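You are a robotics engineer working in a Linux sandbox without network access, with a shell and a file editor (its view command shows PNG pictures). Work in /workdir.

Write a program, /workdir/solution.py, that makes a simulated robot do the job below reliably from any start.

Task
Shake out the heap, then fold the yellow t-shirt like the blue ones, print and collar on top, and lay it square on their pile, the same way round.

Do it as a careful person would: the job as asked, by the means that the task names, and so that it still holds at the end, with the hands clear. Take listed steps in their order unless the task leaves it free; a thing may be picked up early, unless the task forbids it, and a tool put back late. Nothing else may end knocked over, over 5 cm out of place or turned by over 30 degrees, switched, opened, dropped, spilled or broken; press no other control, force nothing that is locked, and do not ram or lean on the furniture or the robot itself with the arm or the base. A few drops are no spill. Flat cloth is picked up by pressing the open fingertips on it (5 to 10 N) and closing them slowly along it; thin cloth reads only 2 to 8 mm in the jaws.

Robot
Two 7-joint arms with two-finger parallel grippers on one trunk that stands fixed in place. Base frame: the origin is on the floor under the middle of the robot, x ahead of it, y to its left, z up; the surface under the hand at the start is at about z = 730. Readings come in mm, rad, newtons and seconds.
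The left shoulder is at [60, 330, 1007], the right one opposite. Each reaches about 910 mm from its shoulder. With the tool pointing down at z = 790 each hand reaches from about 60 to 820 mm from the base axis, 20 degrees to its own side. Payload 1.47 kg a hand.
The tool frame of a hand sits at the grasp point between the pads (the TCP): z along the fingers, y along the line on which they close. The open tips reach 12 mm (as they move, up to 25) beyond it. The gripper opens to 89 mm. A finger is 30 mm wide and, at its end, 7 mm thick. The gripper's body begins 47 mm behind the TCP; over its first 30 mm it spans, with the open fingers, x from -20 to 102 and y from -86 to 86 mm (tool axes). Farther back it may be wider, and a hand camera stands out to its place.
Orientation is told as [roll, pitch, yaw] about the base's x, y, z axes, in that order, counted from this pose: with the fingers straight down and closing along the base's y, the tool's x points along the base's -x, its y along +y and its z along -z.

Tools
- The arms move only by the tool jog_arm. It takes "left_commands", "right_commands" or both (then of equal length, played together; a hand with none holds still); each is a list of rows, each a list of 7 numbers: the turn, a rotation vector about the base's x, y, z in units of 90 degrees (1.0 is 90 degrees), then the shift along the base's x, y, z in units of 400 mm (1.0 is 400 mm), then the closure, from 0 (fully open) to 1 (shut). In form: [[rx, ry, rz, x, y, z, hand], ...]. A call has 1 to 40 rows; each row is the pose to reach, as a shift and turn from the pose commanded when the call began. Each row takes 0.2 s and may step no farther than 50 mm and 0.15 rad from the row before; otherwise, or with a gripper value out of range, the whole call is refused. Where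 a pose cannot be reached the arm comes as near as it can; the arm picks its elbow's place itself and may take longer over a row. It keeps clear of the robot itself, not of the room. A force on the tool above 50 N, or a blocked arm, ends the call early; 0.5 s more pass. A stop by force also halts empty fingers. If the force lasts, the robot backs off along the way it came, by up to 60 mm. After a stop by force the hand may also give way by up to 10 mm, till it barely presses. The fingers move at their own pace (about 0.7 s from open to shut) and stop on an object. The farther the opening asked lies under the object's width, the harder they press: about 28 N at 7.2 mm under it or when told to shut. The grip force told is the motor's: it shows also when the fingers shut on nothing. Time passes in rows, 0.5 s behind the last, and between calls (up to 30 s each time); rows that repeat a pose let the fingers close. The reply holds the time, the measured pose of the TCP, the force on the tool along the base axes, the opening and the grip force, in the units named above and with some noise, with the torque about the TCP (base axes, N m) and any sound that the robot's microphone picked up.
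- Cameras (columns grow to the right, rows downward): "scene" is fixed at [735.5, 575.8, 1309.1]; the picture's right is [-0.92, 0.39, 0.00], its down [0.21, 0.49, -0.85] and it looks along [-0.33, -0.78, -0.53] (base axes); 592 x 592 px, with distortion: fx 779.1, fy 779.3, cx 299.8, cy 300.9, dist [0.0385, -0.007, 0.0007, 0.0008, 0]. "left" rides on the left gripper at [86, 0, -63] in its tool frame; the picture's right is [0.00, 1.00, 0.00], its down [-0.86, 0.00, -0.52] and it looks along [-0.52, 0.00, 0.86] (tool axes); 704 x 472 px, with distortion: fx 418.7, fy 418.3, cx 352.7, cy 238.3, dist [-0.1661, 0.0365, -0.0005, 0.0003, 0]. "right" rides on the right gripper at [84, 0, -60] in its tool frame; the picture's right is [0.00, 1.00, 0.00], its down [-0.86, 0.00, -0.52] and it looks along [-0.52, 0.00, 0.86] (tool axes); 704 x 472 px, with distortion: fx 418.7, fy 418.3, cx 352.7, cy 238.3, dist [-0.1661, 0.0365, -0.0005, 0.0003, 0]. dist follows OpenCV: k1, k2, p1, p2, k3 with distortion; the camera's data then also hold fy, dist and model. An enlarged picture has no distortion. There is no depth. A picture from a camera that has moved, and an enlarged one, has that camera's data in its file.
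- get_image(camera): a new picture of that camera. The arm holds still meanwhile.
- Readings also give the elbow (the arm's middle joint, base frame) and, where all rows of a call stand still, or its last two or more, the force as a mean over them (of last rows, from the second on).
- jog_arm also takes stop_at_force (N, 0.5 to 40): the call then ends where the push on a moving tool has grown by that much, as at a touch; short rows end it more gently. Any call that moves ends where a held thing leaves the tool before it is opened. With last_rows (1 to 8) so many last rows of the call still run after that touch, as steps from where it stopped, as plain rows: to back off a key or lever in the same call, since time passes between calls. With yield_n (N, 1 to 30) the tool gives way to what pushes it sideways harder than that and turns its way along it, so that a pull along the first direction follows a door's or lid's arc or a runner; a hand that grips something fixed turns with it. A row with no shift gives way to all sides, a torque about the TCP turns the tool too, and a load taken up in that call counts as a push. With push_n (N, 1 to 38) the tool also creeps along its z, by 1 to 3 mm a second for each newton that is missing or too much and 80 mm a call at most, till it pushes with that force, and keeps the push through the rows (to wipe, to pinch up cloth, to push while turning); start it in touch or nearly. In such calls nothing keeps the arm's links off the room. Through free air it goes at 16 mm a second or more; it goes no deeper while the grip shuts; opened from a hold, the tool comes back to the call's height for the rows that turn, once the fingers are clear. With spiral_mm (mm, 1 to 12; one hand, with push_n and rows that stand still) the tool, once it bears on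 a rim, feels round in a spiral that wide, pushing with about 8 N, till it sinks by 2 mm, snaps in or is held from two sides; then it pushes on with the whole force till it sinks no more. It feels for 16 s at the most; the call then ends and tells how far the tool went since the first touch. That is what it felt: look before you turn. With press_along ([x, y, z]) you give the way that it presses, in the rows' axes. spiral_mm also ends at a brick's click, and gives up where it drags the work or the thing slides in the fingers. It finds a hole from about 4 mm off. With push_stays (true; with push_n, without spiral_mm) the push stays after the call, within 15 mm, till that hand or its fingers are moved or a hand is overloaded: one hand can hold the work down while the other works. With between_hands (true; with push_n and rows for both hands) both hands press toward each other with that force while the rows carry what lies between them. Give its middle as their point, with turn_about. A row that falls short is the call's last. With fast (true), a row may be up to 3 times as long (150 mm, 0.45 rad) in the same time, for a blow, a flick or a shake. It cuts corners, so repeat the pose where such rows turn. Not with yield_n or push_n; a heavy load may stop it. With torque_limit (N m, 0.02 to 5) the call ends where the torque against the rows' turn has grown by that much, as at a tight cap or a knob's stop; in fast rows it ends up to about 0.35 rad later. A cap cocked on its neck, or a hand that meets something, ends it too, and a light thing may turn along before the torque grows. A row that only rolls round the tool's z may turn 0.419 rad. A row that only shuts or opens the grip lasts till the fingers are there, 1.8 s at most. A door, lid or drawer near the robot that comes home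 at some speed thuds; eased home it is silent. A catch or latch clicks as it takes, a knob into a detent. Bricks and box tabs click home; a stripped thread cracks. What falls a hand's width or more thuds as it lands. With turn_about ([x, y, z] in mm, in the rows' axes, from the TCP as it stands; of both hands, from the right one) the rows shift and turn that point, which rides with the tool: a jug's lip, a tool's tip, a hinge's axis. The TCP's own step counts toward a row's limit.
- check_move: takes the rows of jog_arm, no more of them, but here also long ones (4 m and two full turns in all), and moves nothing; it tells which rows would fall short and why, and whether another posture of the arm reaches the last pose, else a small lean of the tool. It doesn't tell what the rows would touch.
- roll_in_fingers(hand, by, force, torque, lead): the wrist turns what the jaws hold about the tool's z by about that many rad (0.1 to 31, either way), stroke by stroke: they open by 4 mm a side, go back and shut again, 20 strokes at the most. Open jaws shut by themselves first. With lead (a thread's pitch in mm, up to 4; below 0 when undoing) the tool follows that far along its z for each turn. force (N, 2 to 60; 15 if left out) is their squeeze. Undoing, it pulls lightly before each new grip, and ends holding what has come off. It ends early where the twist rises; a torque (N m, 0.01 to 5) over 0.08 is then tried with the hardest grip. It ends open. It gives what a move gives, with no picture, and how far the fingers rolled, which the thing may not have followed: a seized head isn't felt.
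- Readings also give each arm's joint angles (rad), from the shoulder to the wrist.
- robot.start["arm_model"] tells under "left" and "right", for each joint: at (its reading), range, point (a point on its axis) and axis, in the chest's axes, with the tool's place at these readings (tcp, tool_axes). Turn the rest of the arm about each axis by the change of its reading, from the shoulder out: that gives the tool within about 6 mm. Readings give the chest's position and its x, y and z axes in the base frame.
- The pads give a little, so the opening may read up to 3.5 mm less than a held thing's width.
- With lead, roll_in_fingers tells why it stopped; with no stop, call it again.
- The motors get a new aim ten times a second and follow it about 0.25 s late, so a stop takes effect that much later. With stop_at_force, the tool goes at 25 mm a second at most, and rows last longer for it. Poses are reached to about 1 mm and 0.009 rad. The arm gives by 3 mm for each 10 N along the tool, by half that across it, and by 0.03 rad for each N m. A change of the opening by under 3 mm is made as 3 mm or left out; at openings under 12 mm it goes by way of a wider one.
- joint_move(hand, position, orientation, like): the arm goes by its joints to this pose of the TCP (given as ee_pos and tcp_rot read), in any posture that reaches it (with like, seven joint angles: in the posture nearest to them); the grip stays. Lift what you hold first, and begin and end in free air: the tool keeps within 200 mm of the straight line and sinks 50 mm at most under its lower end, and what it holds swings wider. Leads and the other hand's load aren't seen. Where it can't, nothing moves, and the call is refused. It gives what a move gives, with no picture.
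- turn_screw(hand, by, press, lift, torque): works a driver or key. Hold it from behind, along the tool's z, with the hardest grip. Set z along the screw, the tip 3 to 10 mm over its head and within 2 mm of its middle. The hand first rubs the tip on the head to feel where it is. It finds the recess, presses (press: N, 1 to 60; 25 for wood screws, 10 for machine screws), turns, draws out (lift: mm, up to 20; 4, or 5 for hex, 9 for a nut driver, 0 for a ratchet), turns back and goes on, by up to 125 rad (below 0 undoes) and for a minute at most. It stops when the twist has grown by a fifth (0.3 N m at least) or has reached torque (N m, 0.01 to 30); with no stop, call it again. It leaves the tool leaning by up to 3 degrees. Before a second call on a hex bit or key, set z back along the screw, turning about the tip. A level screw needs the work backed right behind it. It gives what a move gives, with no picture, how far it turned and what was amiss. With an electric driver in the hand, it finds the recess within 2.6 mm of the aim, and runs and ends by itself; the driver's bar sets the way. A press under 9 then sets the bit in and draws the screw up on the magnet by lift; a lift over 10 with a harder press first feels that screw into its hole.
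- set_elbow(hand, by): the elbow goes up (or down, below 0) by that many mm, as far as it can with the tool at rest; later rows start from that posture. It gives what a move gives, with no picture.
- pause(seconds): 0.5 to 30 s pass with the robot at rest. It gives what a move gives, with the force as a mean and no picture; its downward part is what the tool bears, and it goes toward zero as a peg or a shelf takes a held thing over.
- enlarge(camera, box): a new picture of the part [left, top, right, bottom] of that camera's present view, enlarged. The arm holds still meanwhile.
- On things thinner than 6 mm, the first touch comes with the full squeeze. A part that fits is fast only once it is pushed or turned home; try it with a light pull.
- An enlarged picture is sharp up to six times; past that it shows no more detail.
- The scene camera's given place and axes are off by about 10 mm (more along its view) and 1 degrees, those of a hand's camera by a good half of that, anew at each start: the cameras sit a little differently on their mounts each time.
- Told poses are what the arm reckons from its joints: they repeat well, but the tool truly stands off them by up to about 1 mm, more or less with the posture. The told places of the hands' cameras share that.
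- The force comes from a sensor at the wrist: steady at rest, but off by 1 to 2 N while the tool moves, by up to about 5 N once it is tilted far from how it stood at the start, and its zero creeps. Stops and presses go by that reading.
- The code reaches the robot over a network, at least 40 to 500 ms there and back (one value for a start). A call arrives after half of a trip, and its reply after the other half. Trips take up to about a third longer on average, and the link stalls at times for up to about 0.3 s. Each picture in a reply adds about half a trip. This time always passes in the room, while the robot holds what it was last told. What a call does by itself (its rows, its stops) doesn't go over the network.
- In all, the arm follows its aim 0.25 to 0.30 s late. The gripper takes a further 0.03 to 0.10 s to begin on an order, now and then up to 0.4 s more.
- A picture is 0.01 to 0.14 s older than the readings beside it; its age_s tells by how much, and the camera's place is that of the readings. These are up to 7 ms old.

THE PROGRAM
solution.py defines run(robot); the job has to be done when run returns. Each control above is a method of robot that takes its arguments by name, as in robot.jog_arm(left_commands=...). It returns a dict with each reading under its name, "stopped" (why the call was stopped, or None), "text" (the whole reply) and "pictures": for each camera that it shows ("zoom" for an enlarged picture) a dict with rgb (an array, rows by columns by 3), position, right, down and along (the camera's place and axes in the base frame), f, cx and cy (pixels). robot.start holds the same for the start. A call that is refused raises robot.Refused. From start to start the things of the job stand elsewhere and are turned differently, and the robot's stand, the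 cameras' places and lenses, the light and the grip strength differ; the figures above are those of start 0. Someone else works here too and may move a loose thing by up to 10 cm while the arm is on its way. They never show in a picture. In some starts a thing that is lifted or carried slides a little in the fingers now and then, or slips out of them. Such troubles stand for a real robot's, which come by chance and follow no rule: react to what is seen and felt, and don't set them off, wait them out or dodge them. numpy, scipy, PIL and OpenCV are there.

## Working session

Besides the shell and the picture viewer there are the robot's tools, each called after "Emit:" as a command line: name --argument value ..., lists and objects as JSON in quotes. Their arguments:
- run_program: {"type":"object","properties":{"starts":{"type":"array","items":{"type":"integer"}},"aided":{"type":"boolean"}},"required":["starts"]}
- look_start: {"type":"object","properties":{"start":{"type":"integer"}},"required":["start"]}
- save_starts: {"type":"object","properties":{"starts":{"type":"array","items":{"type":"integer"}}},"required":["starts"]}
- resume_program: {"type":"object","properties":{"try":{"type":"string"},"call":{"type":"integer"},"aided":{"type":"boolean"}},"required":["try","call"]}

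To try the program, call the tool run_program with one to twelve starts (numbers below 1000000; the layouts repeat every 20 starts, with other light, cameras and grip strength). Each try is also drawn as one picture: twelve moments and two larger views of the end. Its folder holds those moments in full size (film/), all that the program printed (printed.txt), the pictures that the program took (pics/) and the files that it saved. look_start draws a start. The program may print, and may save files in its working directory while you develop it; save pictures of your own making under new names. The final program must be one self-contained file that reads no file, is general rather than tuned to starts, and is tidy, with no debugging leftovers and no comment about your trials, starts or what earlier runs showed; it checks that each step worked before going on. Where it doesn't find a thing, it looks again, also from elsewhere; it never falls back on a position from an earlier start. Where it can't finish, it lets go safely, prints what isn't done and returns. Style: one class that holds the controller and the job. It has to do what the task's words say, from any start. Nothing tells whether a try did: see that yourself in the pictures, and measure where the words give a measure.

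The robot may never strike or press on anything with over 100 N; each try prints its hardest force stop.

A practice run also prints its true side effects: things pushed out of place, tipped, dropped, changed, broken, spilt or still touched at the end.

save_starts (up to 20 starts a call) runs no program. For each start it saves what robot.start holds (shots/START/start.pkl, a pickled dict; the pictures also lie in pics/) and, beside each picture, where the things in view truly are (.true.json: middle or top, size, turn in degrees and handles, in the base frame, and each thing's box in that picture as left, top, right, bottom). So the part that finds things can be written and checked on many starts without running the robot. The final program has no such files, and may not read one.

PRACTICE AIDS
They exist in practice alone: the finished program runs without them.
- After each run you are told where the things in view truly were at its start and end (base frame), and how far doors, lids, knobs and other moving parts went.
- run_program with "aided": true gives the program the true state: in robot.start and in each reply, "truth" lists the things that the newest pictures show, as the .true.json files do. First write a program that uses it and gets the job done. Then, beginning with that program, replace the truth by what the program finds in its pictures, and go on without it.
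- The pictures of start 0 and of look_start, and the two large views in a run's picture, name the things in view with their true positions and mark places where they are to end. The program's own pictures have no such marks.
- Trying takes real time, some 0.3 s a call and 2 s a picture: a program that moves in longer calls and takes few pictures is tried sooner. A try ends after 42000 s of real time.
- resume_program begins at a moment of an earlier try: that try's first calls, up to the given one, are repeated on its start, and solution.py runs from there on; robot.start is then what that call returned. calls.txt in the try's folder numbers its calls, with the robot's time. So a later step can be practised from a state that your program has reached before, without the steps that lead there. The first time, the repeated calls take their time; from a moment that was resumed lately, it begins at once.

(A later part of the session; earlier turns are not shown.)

```bash
cd /workdir; sed -n 1,620p solution.py
```

```text
"""Shakes out a heaped t-shirt, folds it and lays it on the pile of folded ones.

Lengths are in mm and angles in degrees, in the base frame.
A hand's pose is [x, y, z, heading, lean x, lean y]: the place of the shut fingertips, the way
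that the hand's camera stands out, and the way that the fingers lean from straight down.
A place on the shirt is [u, v]: u runs from the top of the collar to the hem, v across.
"""
from itertools import combinations, permutations, takewhile
from types import SimpleNamespace

import cv2
import numpy as np
from scipy import ndimage
from scipy.interpolate import CubicHermiteSpline
from scipy.optimize import least_squares
from scipy.spatial import KDTree
from scipy.spatial.transform import Rotation

SIDE = {'left': 1, 'right': -1}
SHOULDER = {hand: np.array([60., 330*side, 1007]) for hand, side in SIDE.items()}
TIP = 24.           # from the TCP to the shut fingertips
WRIST = 271.        # from the fingertips to the wrist's centre
FULL_OPENING = 89.
LEAST_SPAN = 152.   # between two upright hands

MAP_CORNER = np.array([1000., 250.])    # far left corner of the overhead map
MAP_SHAPE = (640, 1120)
PIXEL = 1.25
GLARE = 248         # brighter colours may be clipped

HALF_SHIRT = [(8, 0), (6, 30), (0, 48), (15, 60), (45, 134), (105, 247), (185, 199), (181, 158), (437, 158)]
SHIRT = np.array(HALF_SHIRT+[(u, -v) for u, v in HALF_SHIRT[:0:-1]], float)
SHIRT_LENGTH, HALF_WIDTH = HALF_SHIRT[-1]


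# ---------------------------------------------------------------- plane geometry

def unit(vector):
    return np.asarray(vector, float)/max(np.linalg.norm(vector), 1e-9)


def bearing(vector):
    return np.degrees(np.arctan2(vector[1], vector[0]))


def toward(angle):
    return np.array([np.cos(np.radians(angle)), np.sin(np.radians(angle))])


def wrap(angle):
    return (angle+180) % 360-180


def distance(a, b):
    return np.linalg.norm(np.subtract(a, b), axis=-1)


def near_any(points, places, limit):
    return (distance(points[..., None, :], np.reshape(places, (-1, 2))) < limit).any(-1)


def to_local(frame, points):
    """Points of the table as seen in a frame [x, y, bearing of its u axis]."""
    return (points-frame[:2])@np.array([toward(frame[2]), toward(frame[2]+90)]).T


def to_table(frame, points):
    return frame[:2]+np.asarray(points, float)@np.array([toward(frame[2]), toward(frame[2]+90)])


# ---------------------------------------------------------------- poses and reach

def pose_at(place, height, heading=0., lean=0.):
    """A pose whose fingers lean toward the heading, so that the camera is on top."""
    return np.r_[place[:2], height, heading, lean*toward(heading)]


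def shifted(pose, shift=(0, 0), rise=0.):
    return pose+np.r_[shift, rise, np.zeros(len(pose)-3)]


def opened(pose, opening):
    return np.r_[pose[:6], opening]


def turn_of(pose):
    tilt = Rotation.from_rotvec([pose[5], -pose[4], 0], degrees=True)
    return tilt*Rotation.from_euler('z', 180+pose[3], degrees=True)


def finger_way(poses):
    lean = np.radians(poses[..., 4:6])
    size = np.linalg.norm(lean, axis=-1, keepdims=True)
    return np.concatenate([lean*np.sinc(size/np.pi), -np.cos(size)], -1)


def tcp_of(pose):
    return pose[:3]-TIP*finger_way(pose)


def view_from(x, y, z, heading=0.):
    """The pose in which a hand's camera looks straight down from that point."""
    pose = pose_at([0, 0], 0, heading, 31)
    pose[:3] = np.array([x, y, z])-turn_of(pose).apply([-85, 0, 61+TIP])
    return pose


def reachable(hand, poses):
    way = finger_way(poses)
    arm = poses[..., :3]-WRIST*way-SHOULDER[hand]
    along = (arm*way).sum(-1)
    return np.hypot(np.linalg.norm(arm-along[..., None]*way, axis=-1)-76, along) < 618


def within_reach(hand, pose):
    """The pose, leaning away from the shoulder as far as is needed to reach it."""
    arm = pose[:3]-SHOULDER[hand]
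    full = unit(arm[:2])*(np.degrees(np.arctan2(np.linalg.norm(arm[:2]), -arm[2]))-20)
    trials = np.tile(pose, (26, 1))
    trials[:, 4:6] += np.linspace(0, 1, 26)[:, None]*(full-pose[4:6])
    good = reachable(hand, trials)
    return trials[good.argmax() if good.any() else -1]


def within_twist(stage):
    """The hands' poses, with their headings cut back to what the wrists can turn."""
    outward = {hand: bearing(pose[:2]-SHOULDER[hand][:2]) for hand, pose in stage.items()}
    return {hand: np.r_[pose[:3], np.clip(pose[3], outward[hand]-148, outward[hand]+148), pose[4:]]
            for hand, pose in stage.items()}


def level_poses(place, height, heading):
    """Poses, ever more leaning, in which both fingertips stand on a level surface at a place."""
    return np.array([pose_at(place+7*toward(heading)*(lean > 0), height+15*np.sin(np.radians(lean)), heading, lean)
                     for lean in range(0, 49, 6)])


def least_leaning(hand, poses):
    good = reachable(hand, poses)
    return poses[good.argmax() if good.any() else len(poses)//2]


def pinch_options(hand, place, out, height, turn=0.):
    """The poses that can pinch at a place, and their costs.

    The fingers best close square to the direction out. The wrist keeps room for a later turn.
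    """
    outward = bearing(place-SHOULDER[hand][:2])
    poses, costs = [], []
    for askew in range(-180, 180, 15):
        heading = outward+wrap(out+askew-outward)
        if abs(heading-outward) <= 135 and abs(heading+turn+20*SIDE[hand]) <= 125:
            for pose in level_poses(place, height, heading):
                poses.append(pose)
                costs.append(min(abs(askew), 180-abs(askew))+np.hypot(*pose[4:])+0.05*abs(heading-outward))
    poses = np.reshape(poses, (-1, 6))
    good = reachable(hand, poses)
    return poses[good], np.array(costs)[good]


def hands_clear(left, right):
    """For all pairs of poses, whether the grippers, their cameras and the arms stay apart."""
    bulk, arms = [], []
    for hand, poses in (('left', left), ('right', right)):
        way = finger_way(poses)
        out = at_height(toward(poses[:, 3]).T, 0)
        out -= way*(out*way).sum(1)[:, None]
        body = poses[:, :3]-85*way
        bulk.append(np.stack([body, body-90*way, body+85*out/np.linalg.norm(out, axis=1)[:, None]], 1))
        wrist = (poses[:, :3]-WRIST*way)[:, None, :2]
        arms.append(wrist+np.linspace(0, 0.7, 6)[:, None]*(SHOULDER[hand][:2]-wrist))
    radii = np.array([72, 55, 35])
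    apart = distance(bulk[0][:, None, :, None], bulk[1][None, :, None]) > radii[:, None]+radii
    return apart.all((2, 3)) & (distance(arms[0][:, None, :, None], arms[1][None, :, None]) > 140).all((2, 3))


def pinch_pair(first, second, height, favour=0.):
    """The best poses for pinching two (place, out) holds, one with each hand, or None.

    The hands will afterwards be turned to stand upright, side by side.
    Favour is the cost of not taking the first hold with the left hand.
    """
    best, least = None, np.inf
    for left, right, extra in ((first, second, 0), (second, first, favour)):
        turn, span = wrap(90-bearing(left[0]-right[0])), max(distance(left[0], right[0])-20, LEAST_SPAN)
        (lefts, left_costs), (rights, right_costs) = (
            pinch_options(hand, *hold, height, turn) for hand, hold in (('left', left), ('right', right)))
        if abs(turn) <= 115 and len(lefts) and len(rights):
            upright = [np.array([pose_at([500, side*span/2], height, heading+turn) for heading in poses[:, 3]])
                       for side, poses in ((1, lefts), (-1, rights))]
            costs = left_costs[:, None]+right_costs+0.2*abs(turn)+extra
            costs[~(hands_clear(lefts, rights) & hands_clear(*upright))] = np.inf
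            i, j = np.unravel_index(costs.argmin(), costs.shape)
            if costs[i, j] < least:
                best, least = {'left': lefts[i], 'right': rights[j]}, costs[i, j]
    return best


def abreast(headings, frame, height, span, lean=0., inward=0.):
    """Poses for two hands that stand on either side of a frame, leaning along it and toward each other."""
    return {hand: np.r_[to_table(frame, [0, side*span/2]), height, frame[2]+headings[hand],
                        lean*toward(frame[2])-side*inward*toward(frame[2]+90)] for hand, side in SIDE.items()}


def in_turn(*stages):
    """Each hand's waypoints, from stages that give a pose for every hand."""
    return {hand: [stage[hand] for stage in stages] for hand in stages[0]}


def moved_along(frame, length):
    return np.r_[to_table(frame, [length, 0]), frame[2]]

# ---------------------------------------------------------------- cameras

def camera_axes(picture):
    return np.array([picture['right'], picture['down'], picture['along']], float)


def remount(picture, error):
    """The picture with its camera shifted and turned by a mounting error (camera axes)."""
    axes = camera_axes(picture)
    right, down, along = Rotation.from_rotvec(error[3:]).as_matrix().T@axes
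    return {**picture, 'position': picture['position']+error[:3]@axes, 'right': right, 'down': down, 'along': along}


def project(picture, points):
    local = (np.asarray(points, float)-picture['position'])@camera_axes(picture).T
    depth = np.maximum(local[..., 2], 1e-3)
    x, y = local[..., 0]/depth, local[..., 1]/depth
    k1, k2, p1, p2, k3 = picture.get('dist', [0]*5)
    r2 = np.minimum(x*x+y*y, 4)
    gain = 1+r2*(k1+r2*(k2+r2*k3))
    column = picture['f']*(x*gain+2*p1*x*y+p2*(r2+2*x*x))+picture['cx']
    row = picture.get('fy', picture['f'])*(y*gain+p1*(r2+2*y*y)+2*p2*x*y)+picture['cy']
    return np.where((r2 < 4)[..., None], np.stack([column, row], -1), -1e4)


def on_plane(picture, rays, height):
    """Where rays, given in the camera's axes, meet a level plane."""
    ways = rays@camera_axes(picture)
    return picture['position'][:2]+ways[:, :2]*(height-picture['position'][2])/ways[:, 2:]


def map_to_table(cells):
    """From [row, column] of the overhead map to [x, y]."""
    return MAP_CORNER-np.asarray(cells, float)*PIXEL


def at_height(points, height):
    return np.concatenate([points, np.full(np.shape(points)[:-1]+(1,), height)], -1)


def overhead(picture, height):
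    """The picture redrawn as a map of a level plane."""
    grid = map_to_table(np.moveaxis(np.indices(np.array(MAP_SHAPE)//8+1)*8, 0, -1))
    coarse = project(picture, at_height(grid, height)).astype(np.float32)
    rows, columns = np.indices(MAP_SHAPE, np.float32)/8
    source = cv2.remap(coarse, columns, rows, cv2.INTER_LINEAR)
    return cv2.remap(picture['rgb'], source, None, cv2.INTER_CUBIC)


def sample(image, points):
    """The values of an overhead map at points of the table."""
    cells = np.moveaxis((MAP_CORNER-points)/PIXEL, -1, 0)
    return ndimage.map_coordinates(image, cells, order=1, mode='nearest')


def matching_rays(pictures, table):
    """For each pair of pictures, the rays to the spots that both show."""
    sift = cv2.SIFT_create(contrastThreshold=0.015, edgeThreshold=8)
    found = []
    for picture in pictures:
        top = overhead(picture, table+30)
        lit = (cv2.blur(top.max(2), (5, 5)) > 45).astype(np.uint8)
        lit[map_to_table(np.arange(MAP_SHAPE[0])[:, None])[:, 0] < 300] = 0
        spots, looks = sift.detectAndCompute(cv2.cvtColor(top, cv2.COLOR_RGB2GRAY), lit)
        places = map_to_table(np.reshape([spot.pt[::-1] for spot in spots], (-1, 2)))
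        found.append((places, (at_height(places, table+30)-picture['position'])@camera_axes(picture).T, looks))
    pairs = []
    for i, j in combinations(range(len(pictures)), 2):
        (places_i, rays_i, looks_i), (places_j, rays_j, looks_j) = found[i], found[j]
        if min(len(places_i), len(places_j)) < 4:
            continue
        near = np.zeros((len(places_i), len(places_j)), np.uint8)
        for row, neighbours in zip(near, KDTree(places_j).query_ball_point(places_i, 70)):
            row[neighbours] = 1
        hits = np.array([(m[0].queryIdx, m[0].trainIdx)
                         for m in cv2.BFMatcher().knnMatch(looks_i, looks_j, 2, mask=near)
                         if len(m) == 2 and m[0].distance < min(0.65*m[1].distance, 220)])
        if len(hits) > 3:
            pairs.append((i, j, rays_i[hits[:, 0]], rays_j[hits[:, 1]]))
    return pairs


def mounting_error(pictures, table):
    """How a hand's camera sits off its told place, from overlapping pictures of the table."""
    pairs = matching_rays(pictures, table)
    if not pairs:
        return np.zeros(6)
    spread = np.array([5, 5, 0, .01, .01, .01])     # the shift along the view follows from the table's height

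    def misses(guess):
        cameras = [remount(picture, guess*spread) for picture in pictures]
        gaps = [0.7*guess]
        for i, j, rays_i, rays_j in pairs:
            across = np.cross(rays_i@camera_axes(cameras[i]), rays_j@camera_axes(cameras[j]))
            gaps.append(across@(cameras[i]['position']-cameras[j]['position'])/np.linalg.norm(across, axis=1))
        return np.concatenate(gaps)

    guess = np.zeros(6)
    for scale in (6, 2, 0.8):
        guess = least_squares(misses, guess, bounds=(-4, 4), loss='cauchy', f_scale=scale).x
    error = guess*spread
    cameras = [remount(picture, error) for picture in pictures]
    rises = []
    for i, j, rays_i, rays_j in pairs:
        rise, miss = crossing_height(cameras[i], rays_i, cameras[j], rays_j, table)
        rises += list(rise[(miss < 2) & (np.abs(rise) < 22)])
    if len(rises) > 20:
        error[2] += np.median(rises)
    return error


def crossing_height(first, first_rays, second, second_rays, level):
    """How far above a level the rays of two cameras cross, and by how much they miss each other."""
    gap, raised = (on_plane(first, first_rays, z)-on_plane(second, second_rays, z) for z in (level, level+1))
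    slope = raised-gap
    rise = -(gap*slope).sum(1)/(slope*slope).sum(1)
    return rise, np.linalg.norm(gap+rise[:, None]*slope, axis=1)


# ---------------------------------------------------------------- finding cloth

def disc(radius):
    size = 2*round(radius/PIXEL)+1
    return cv2.getStructuringElement(cv2.MORPH_ELLIPSE, (size, size))


def table_colour(top):
    """The colour of the table's wood in an overhead map, where glare doesn't clip it."""
    colours = top[:550:4, 110::4].reshape(-1, 3)
    red, green, blue = colours.T
    wooden = (green > 70) & (red > 0.97*green) & (blue > 0.57*green) & (blue < 0.9*green)
    return np.median(colours[wooden & (red <= max(GLARE, np.percentile(red[wooden], 2)))], axis=0)


def colour_masks(image, wood):
    """The yellow, blue, pink and teal parts of a picture, judged against the table's colour.

    Glare clips red first, then green. It makes all colours paler, and never the table's yellower.
    """
    smooth = cv2.GaussianBlur(image.astype(np.float32), (0, 0), 0.8)+1
    red, green, blue = np.moveaxis(smooth/(wood/wood.max()).astype(np.float32), -1, 0)
    lit, red_clipped, green_clipped = smooth.max(2) > 30, smooth[..., 0] > GLARE, smooth[..., 1] > GLARE
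    paleness = blue/np.where(red_clipped, green, np.minimum(red, green))
    return SimpleNamespace(
        yellow=lit & (paleness < np.where(green_clipped, 0.92, 0.75)) & (green > 0.7*red),
        blue=lit & (blue > 1.7*red) & (blue > 1.6*green),
        pink=lit & (green < np.where(red_clipped, 0.98, 0.86)*red) & (blue > 1.25*green),
        teal=lit & (green > 1.35*red) & (blue < 1.6*green))


def find_cloth(top, wood, colour):
    """The largest patch of cloth of that colour in an overhead map, or None."""
    masks = colour_masks(top, wood)
    cloth = cv2.morphologyEx(getattr(masks, colour).astype(np.uint8), cv2.MORPH_OPEN, disc(1.5))
    printed = (masks.pink | masks.teal) & (cv2.dilate(cloth, np.ones((31, 31), np.uint8)) > 0)
    cloth = cv2.morphologyEx(cloth | printed, cv2.MORPH_CLOSE, disc(3))
    outlines = cv2.findContours(cloth, cv2.RETR_EXTERNAL, cv2.CHAIN_APPROX_NONE)[0]
    outline = max(outlines, key=cv2.contourArea, default=None)
    if outline is None or cv2.contourArea(outline)*PIXEL**2 < 8000:
        return None
    mask = cv2.drawContours(np.zeros_like(cloth), [outline], 0, 1, cv2.FILLED)
    edge = even_loop(map_to_table(outline[:, 0, ::-1]))
    along = np.roll(edge, -4, 0)-np.roll(edge, 4, 0)
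    inward = np.c_[-along[:, 1], along[:, 0]]/np.maximum(np.linalg.norm(along, axis=1), 1e-6)[:, None]
    shade = shading(top)
    return SimpleNamespace(
        top=top, mask=mask, edge=edge, inward=inward, area=mask.sum()*PIXEL**2,
        points=map_to_table(np.argwhere(mask[::2, ::2])*2),
        pink=map_to_table(np.argwhere(masks.pink & (mask > 0))),
        printed=map_to_table(np.argwhere(printed & (mask > 0))), face_up=(printed & (mask > 0)).sum() > 60,
        lines=-detail(shade, 1.2, 3.5), wrinkles=np.abs(detail(shade, 3, 8)))


def shading(top):
    """How bright the yellow cloth is, as a logarithm. Where glare clips a colour, the next one stands in."""
    red, green, blue = np.moveaxis(top.astype(np.float32), -1, 0)
    green = np.maximum(green, 2.1*blue*(green > GLARE))
    return np.log(np.maximum(red, 1.1*green*(red > GLARE))+green+10)


def detail(image, finest, coarsest):
    return cv2.GaussianBlur(image, (0, 0), finest/PIXEL)-cv2.GaussianBlur(image, (0, 0), coarsest/PIXEL)


def even_loop(points):
    """A closed outline, smoothed, running anticlockwise in steps of 2 mm."""
    if cv2.contourArea(points.astype(np.float32), True) < 0:
        points = points[::-1]
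    points = ndimage.gaussian_filter1d(points, 1.5, axis=0, mode='wrap')
    points = np.r_[points, points[:1]]
    run = np.r_[0, np.cumsum(distance(points[1:], points[:-1]))]
    steps = np.arange(0, run[-1], 2)
    return np.stack([np.interp(steps, run, column) for column in points.T], -1)


def find_corners(cloth):
    """The outline's corners: their place, their way out and how much of a circle round them is cloth."""
    kernel = disc(30).astype(np.float32)
    fill = sample(cv2.filter2D(cloth.mask.astype(np.float32), -1, kernel/kernel.sum()), cloth.edge)
    corners = []
    for i in np.flatnonzero((fill == ndimage.minimum_filter1d(fill, 25, mode='wrap')) & (fill < 0.41)):
        tip = cloth.edge[i]
        out = tip-cloth.points[distance(cloth.points, tip) < 45].mean(0)
        corners.append(SimpleNamespace(index=i, tip=tip, out=bearing(out), fill=fill[i]))
    return corners


def find_stitching(cloth):
    """For each point of the outline, whether a hem's line of stitches runs just inside it."""
    depths = np.arange(9, 25)
    darkness = sample(cloth.lines, cloth.edge[:, None]+cloth.inward[:, None]*depths[:, None])
    return ndimage.uniform_filter1d(darkness, 9, axis=0, mode='wrap').max(1) > 0.028


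def find_hem(cloth, corners, shaken_by, whole=True):
    """The tips of the two corners between which the whole hem, or else most of it, is seen to run; or None.

    The edge that the cloth was just shaken by doesn't count: its curl looks like stitches.
    """
    stitched, hem = find_stitching(cloth), None
    shortest, bow, best = (250, 6, 0.65) if whole else (170, 17, 0.75)
    for first, last in permutations(corners, 2):
        tips = np.array([first.tip, last.tip])
        part = (first.index+np.arange((last.index-first.index) % len(cloth.edge))) % len(cloth.edge)
        aside = np.abs(to_local(np.r_[first.tip, bearing(last.tip-first.tip)], cloth.edge[part])[:, 1]).max()
        if (shortest < distance(*tips) < 345 and aside < bow+0.07*distance(*tips)
                and stitched[part[5:-5]].mean() > best and not near_any(tips, shaken_by, 90).all()):
            hem, best = tips, stitched[part[5:-5]].mean()
    return hem


def fit_shirt(cloth):
    """The frame in which the pattern of a flat shirt best fits the outline."""
    margin = np.array([200, 400])
    drawing = cv2.polylines(np.ones((850, 800), np.uint8), [np.int32(SHIRT+margin)[:, ::-1].copy()], True, 0)
    gaps = cv2.distanceTransform(drawing, cv2.DIST_L2, 5)
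    edge = cloth.edge[::3]

    def misses(frame):
        return ndimage.map_coordinates(gaps, (to_local(frame, edge)+margin).T, order=1, mode='nearest')

    guesses = [np.r_[cloth.points.mean(0)-205*toward(angle), angle] for angle in range(0, 360, 10)]
    fits = []
    for frame in sorted(guesses, key=lambda frame: np.minimum(misses(frame), 40).mean())[:4]:
        for scale in (15, 4):
            fit = least_squares(misses, frame, loss='cauchy', f_scale=scale, x_scale=[1, 1, .2], max_nfev=25)
            frame = fit.x
        fits.append(fit)
    return min(fits, key=lambda fit: fit.cost).x


def extents(points, axis, stations):
    """How far the points reach, both ways, along one axis at given stations of the other."""
    reach = [points[np.abs(points[:, 1-axis]-station) < 3, axis] for station in stations]
    return np.array([(part.min(), part.max()) if len(part) else (np.inf, -np.inf) for part in reach]).T


def hold_at(cloth, tip, inset=16):
    """Where to pinch a tip of the outline, and the way in which the tip points."""
    out = bearing(tip-cloth.points[distance(cloth.points, tip) < 45].mean(0))
    return tip-inset*toward(out), out


def read_shirt(cloth):
    """The frame and the measures of a shirt that lies spread out, or None. Its sleeves and its hem may be turned in."""
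    if cloth.area < 105000:
        return None
    frame = fit_shirt(cloth)
    local = to_local(frame, cloth.edge)
    across = np.array([-115, -85, -25, 0, 25, 85, 115])
    tops, _ = extents(local, 0, across)
    shoulders = np.abs(tops-np.interp(np.abs(across), *np.array(HALF_SHIRT[:6]).T[::-1]))
    _, hem = extents(local, 0, np.arange(-125, 126, 25))
    low, high = extents(local, 1, np.arange(220, 341, 30))
    sleeves = np.abs(extents(local, 1, [130]))
    if not (shoulders.max() < 26 and hem[1:-1].min() > 320 and sleeves.min() > 155 and (high-low).min() > 250
            and (high-low).max() > 280 and np.abs(np.r_[low, high]).max() < HALF_WIDTH+22):
        return None
    body = np.mgrid[40:415:3, -135:136:3].reshape(2, -1).T
    plain = body[(body[:, 0] > 250) | (np.abs(np.abs(body[:, 1])-102) < 17)]
    return SimpleNamespace(
        frame=frame, heading=wrap(frame[2]-180), length=np.median(hem), shortest=hem.min(),
        hem_tips=cloth.edge[(local@[[1, 1], [-1, 1]]).argmax(0)],
        narrowest=np.ptp(extents(local, 1, np.arange(220, 401, 20)), axis=0).min(),
        roughness=np.percentile(sample(cloth.wrinkles, to_table(frame, plain)), 95))


def collar_middle(outline):
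    """How far across the middle between the collar's tips lies, in an outline given as places on the shirt."""
    sides = [outline[np.abs(outline[:, 1]-side*52) < 32] for side in (-1, 1)]
    return np.mean([part[(part[:, 0]-0.1*np.abs(part[:, 1])).argmin(), 1] for part in sides])


def read_box(cloth, heading):
    """The rectangle that a folded thing fills. Its frame lies in its middle, u near the heading."""
    angle = cv2.minAreaRect(cloth.edge.astype(np.float32))[2]
    frame = np.r_[cloth.points.mean(0), heading+(angle-heading+45) % 90-45]
    for _ in range(2):
        local = to_local(frame, cloth.edge)
        stations = [np.linspace(*np.percentile(to_local(frame, cloth.points)[:, axis], [12, 88]), 12)
                    for axis in (0, 1)]
        sides, ends = extents(local, 1, stations[0]), extents(local, 0, stations[1])
        limits = np.array([np.median(ends, axis=1), np.median(sides, axis=1)])
        slope = np.median([(side[6:]-side[:6])/(stations[0][6]-stations[0][0]) for side in sides])
        frame = np.r_[to_table(frame, limits.mean(1)), frame[2]+np.degrees(np.arctan(slope))]
    size = np.ptp(limits, axis=1)
    return SimpleNamespace(frame=frame, size=size, fill=cloth.area/size.prod(),
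                           sticking_out=(np.abs(to_local(frame, cloth.edge))-size/2).max())


def read_folded(cloth, heading):
    """The rectangle of a folded shirt, with its collar's tips, and the place of the print in it."""
    box = read_box(cloth, heading)
    collar = to_local(box.frame, cloth.edge)[:, 0].max()-box.size[0]/2
    box.frame, box.size[0] = moved_along(box.frame, collar/2), box.size[0]+collar
    outline = to_local(box.frame, cloth.edge)
    box.overall, box.sticking_out = np.ptp(outline, axis=0), (np.abs(outline)-box.size/2).max()
    box.cloth, box.emblem = cloth, to_local(box.frame, cloth.pink).sum(0)/max(len(cloth.pink), 1)
    return box


def tips_near(corners, places, limit):
    """The tips of the two corners that lie near two places, or None."""
    if len(corners) < 2 or len(places) < 2:
        return None
    tips = np.array([corner.tip for corner in corners])
    gaps = distance(tips[:, None], places)
    return tips[gaps.argmin(0)] if gaps.min(0).max() < limit else None


def guess_hem(cloth, corners, laid_by, shaken_by):
    """The hem's tips, known by the places that the shirt was laid by, by its stitches or by its shape; or None."""
    hem = tips_near(corners, laid_by, 60) if cloth.area > 85000 else None
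    if hem is None:
        hem = find_hem(cloth, corners, shaken_by)
    if hem is None and cloth.area > 105000:
        hem = tips_near(corners, to_table(fit_shirt(cloth), [[SHIRT_LENGTH, -HALF_WIDTH], HALF_SHIRT[-1]]), 100)
    return hem


def sleeve_tips(outline, hem, shaken_by):
    """The points of an outline that stand out most to either side, at the end away from the hem.

    None if a sleeve is hidden, or if the cloth was just shaken by them.
    """
    across, depth = to_local(np.r_[hem.mean(0), bearing(hem[1]-hem[0])], outline).T
    tips = outline[[(side*across+0.6*np.abs(depth)).argmax() for side in (-1, 1)]]
    return tips if distance(*tips) > 265 and not near_any(tips, shaken_by, 90).all() else None


def shaking_tips(cloth, corners, last_held, held_twice):
    """Pairs of tips by which to shake the cloth, the most promising first.

    The tip that hung lowest the last time is a true corner of the shirt.
    To keep one tip again and again would twist the shirt into a rope.
    """
    tips = np.reshape([corner.tip for corner in corners], (-1, 2))
    held = near_any(tips, last_held, 60)
    merit = 0.6*distance(tips, cloth.points.mean(0))+[600*(0.4-max(corner.fill, 0.29)) for corner in corners]
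    if len(last_held) and len(tips):
        depth = np.abs(to_local(np.r_[last_held[0], bearing(last_held[1]-last_held[0])], tips)[:, 1])
        merit[(depth+0.5*merit*~held).argmax()] += 150
    merit -= 150*near_any(tips, held_twice, 60)

    def promise(pair):
        return merit[pair].sum()+min(distance(*tips[pair]), 260)-200*held[pair].all()

    return [tips[pair] for pair in sorted(map(list, combinations(range(len(tips)), 2)), key=promise, reverse=True)]

# ---------------------------------------------------------------- the job

class ShirtFolder:
    """The steps of the job. A step that didn't work raises RuntimeError."""

    TABLE = 730.
    PARK = {'left': pose_at([400, 380], 1050, 70), 'right': pose_at([450, -250], 1100)}
    WORK_VIEWS = [view_from(520, -170, 1450), view_from(600, -400, 1450), view_from(500, -700, 1350)]
    NEAR_EDGE, LEFT_EDGE = 290., 120.       # of the table
    HANG = 420.                             # the line over which the shirt hangs
    SHAKEN = np.array([345., -195, 0])      # where a shake leaves the held edge, and the way the cloth lies
    LAID = np.array([355., -100, -10])      # the same for the hem of the shirt that is to be folded
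    FACING = {'left': 90, 'right': -90}     # headings with which the hands can work close together
    NARROWER = np.array([12, 3])            # than the pile, at shoulders and hem: the creases spread later
    GRIPS = ((85, 3), (95, 0))              # span and height of the hands that lift the strip, at each try
    INWARD = 12                             # their lean toward each other
    MOST_SPREADS, MOST_FOLDS = 38, 3
    TROUBLES = (RuntimeError, ValueError)   # a step that didn't work; an outline that can't be measured

    def __init__(self, robot):
        self.robot = robot
        self.state = robot.start
        self.opening = dict.fromkeys(SIDE, FULL_OPENING)
        self.mount = np.zeros(6)
        self.wood = None
        self.pile_height = self.TABLE+50
        self.pile = None                    # its rectangle, as last seen
        self.home = None                    # its first frame, while it is away from there
        self.last_held = []                 # where the hands last let go of the cloth
        self.held_twice = []                # those of these places that they had held before
        self.moves = []                     # how the cloth has been spread so far
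        self.left_to_do = 'shaking out, folding and stacking the shirt'

    @staticmethod
    def require(condition, trouble):
        if not condition:
            raise RuntimeError(trouble)

    # ------------------------------------------------------------ moving
```

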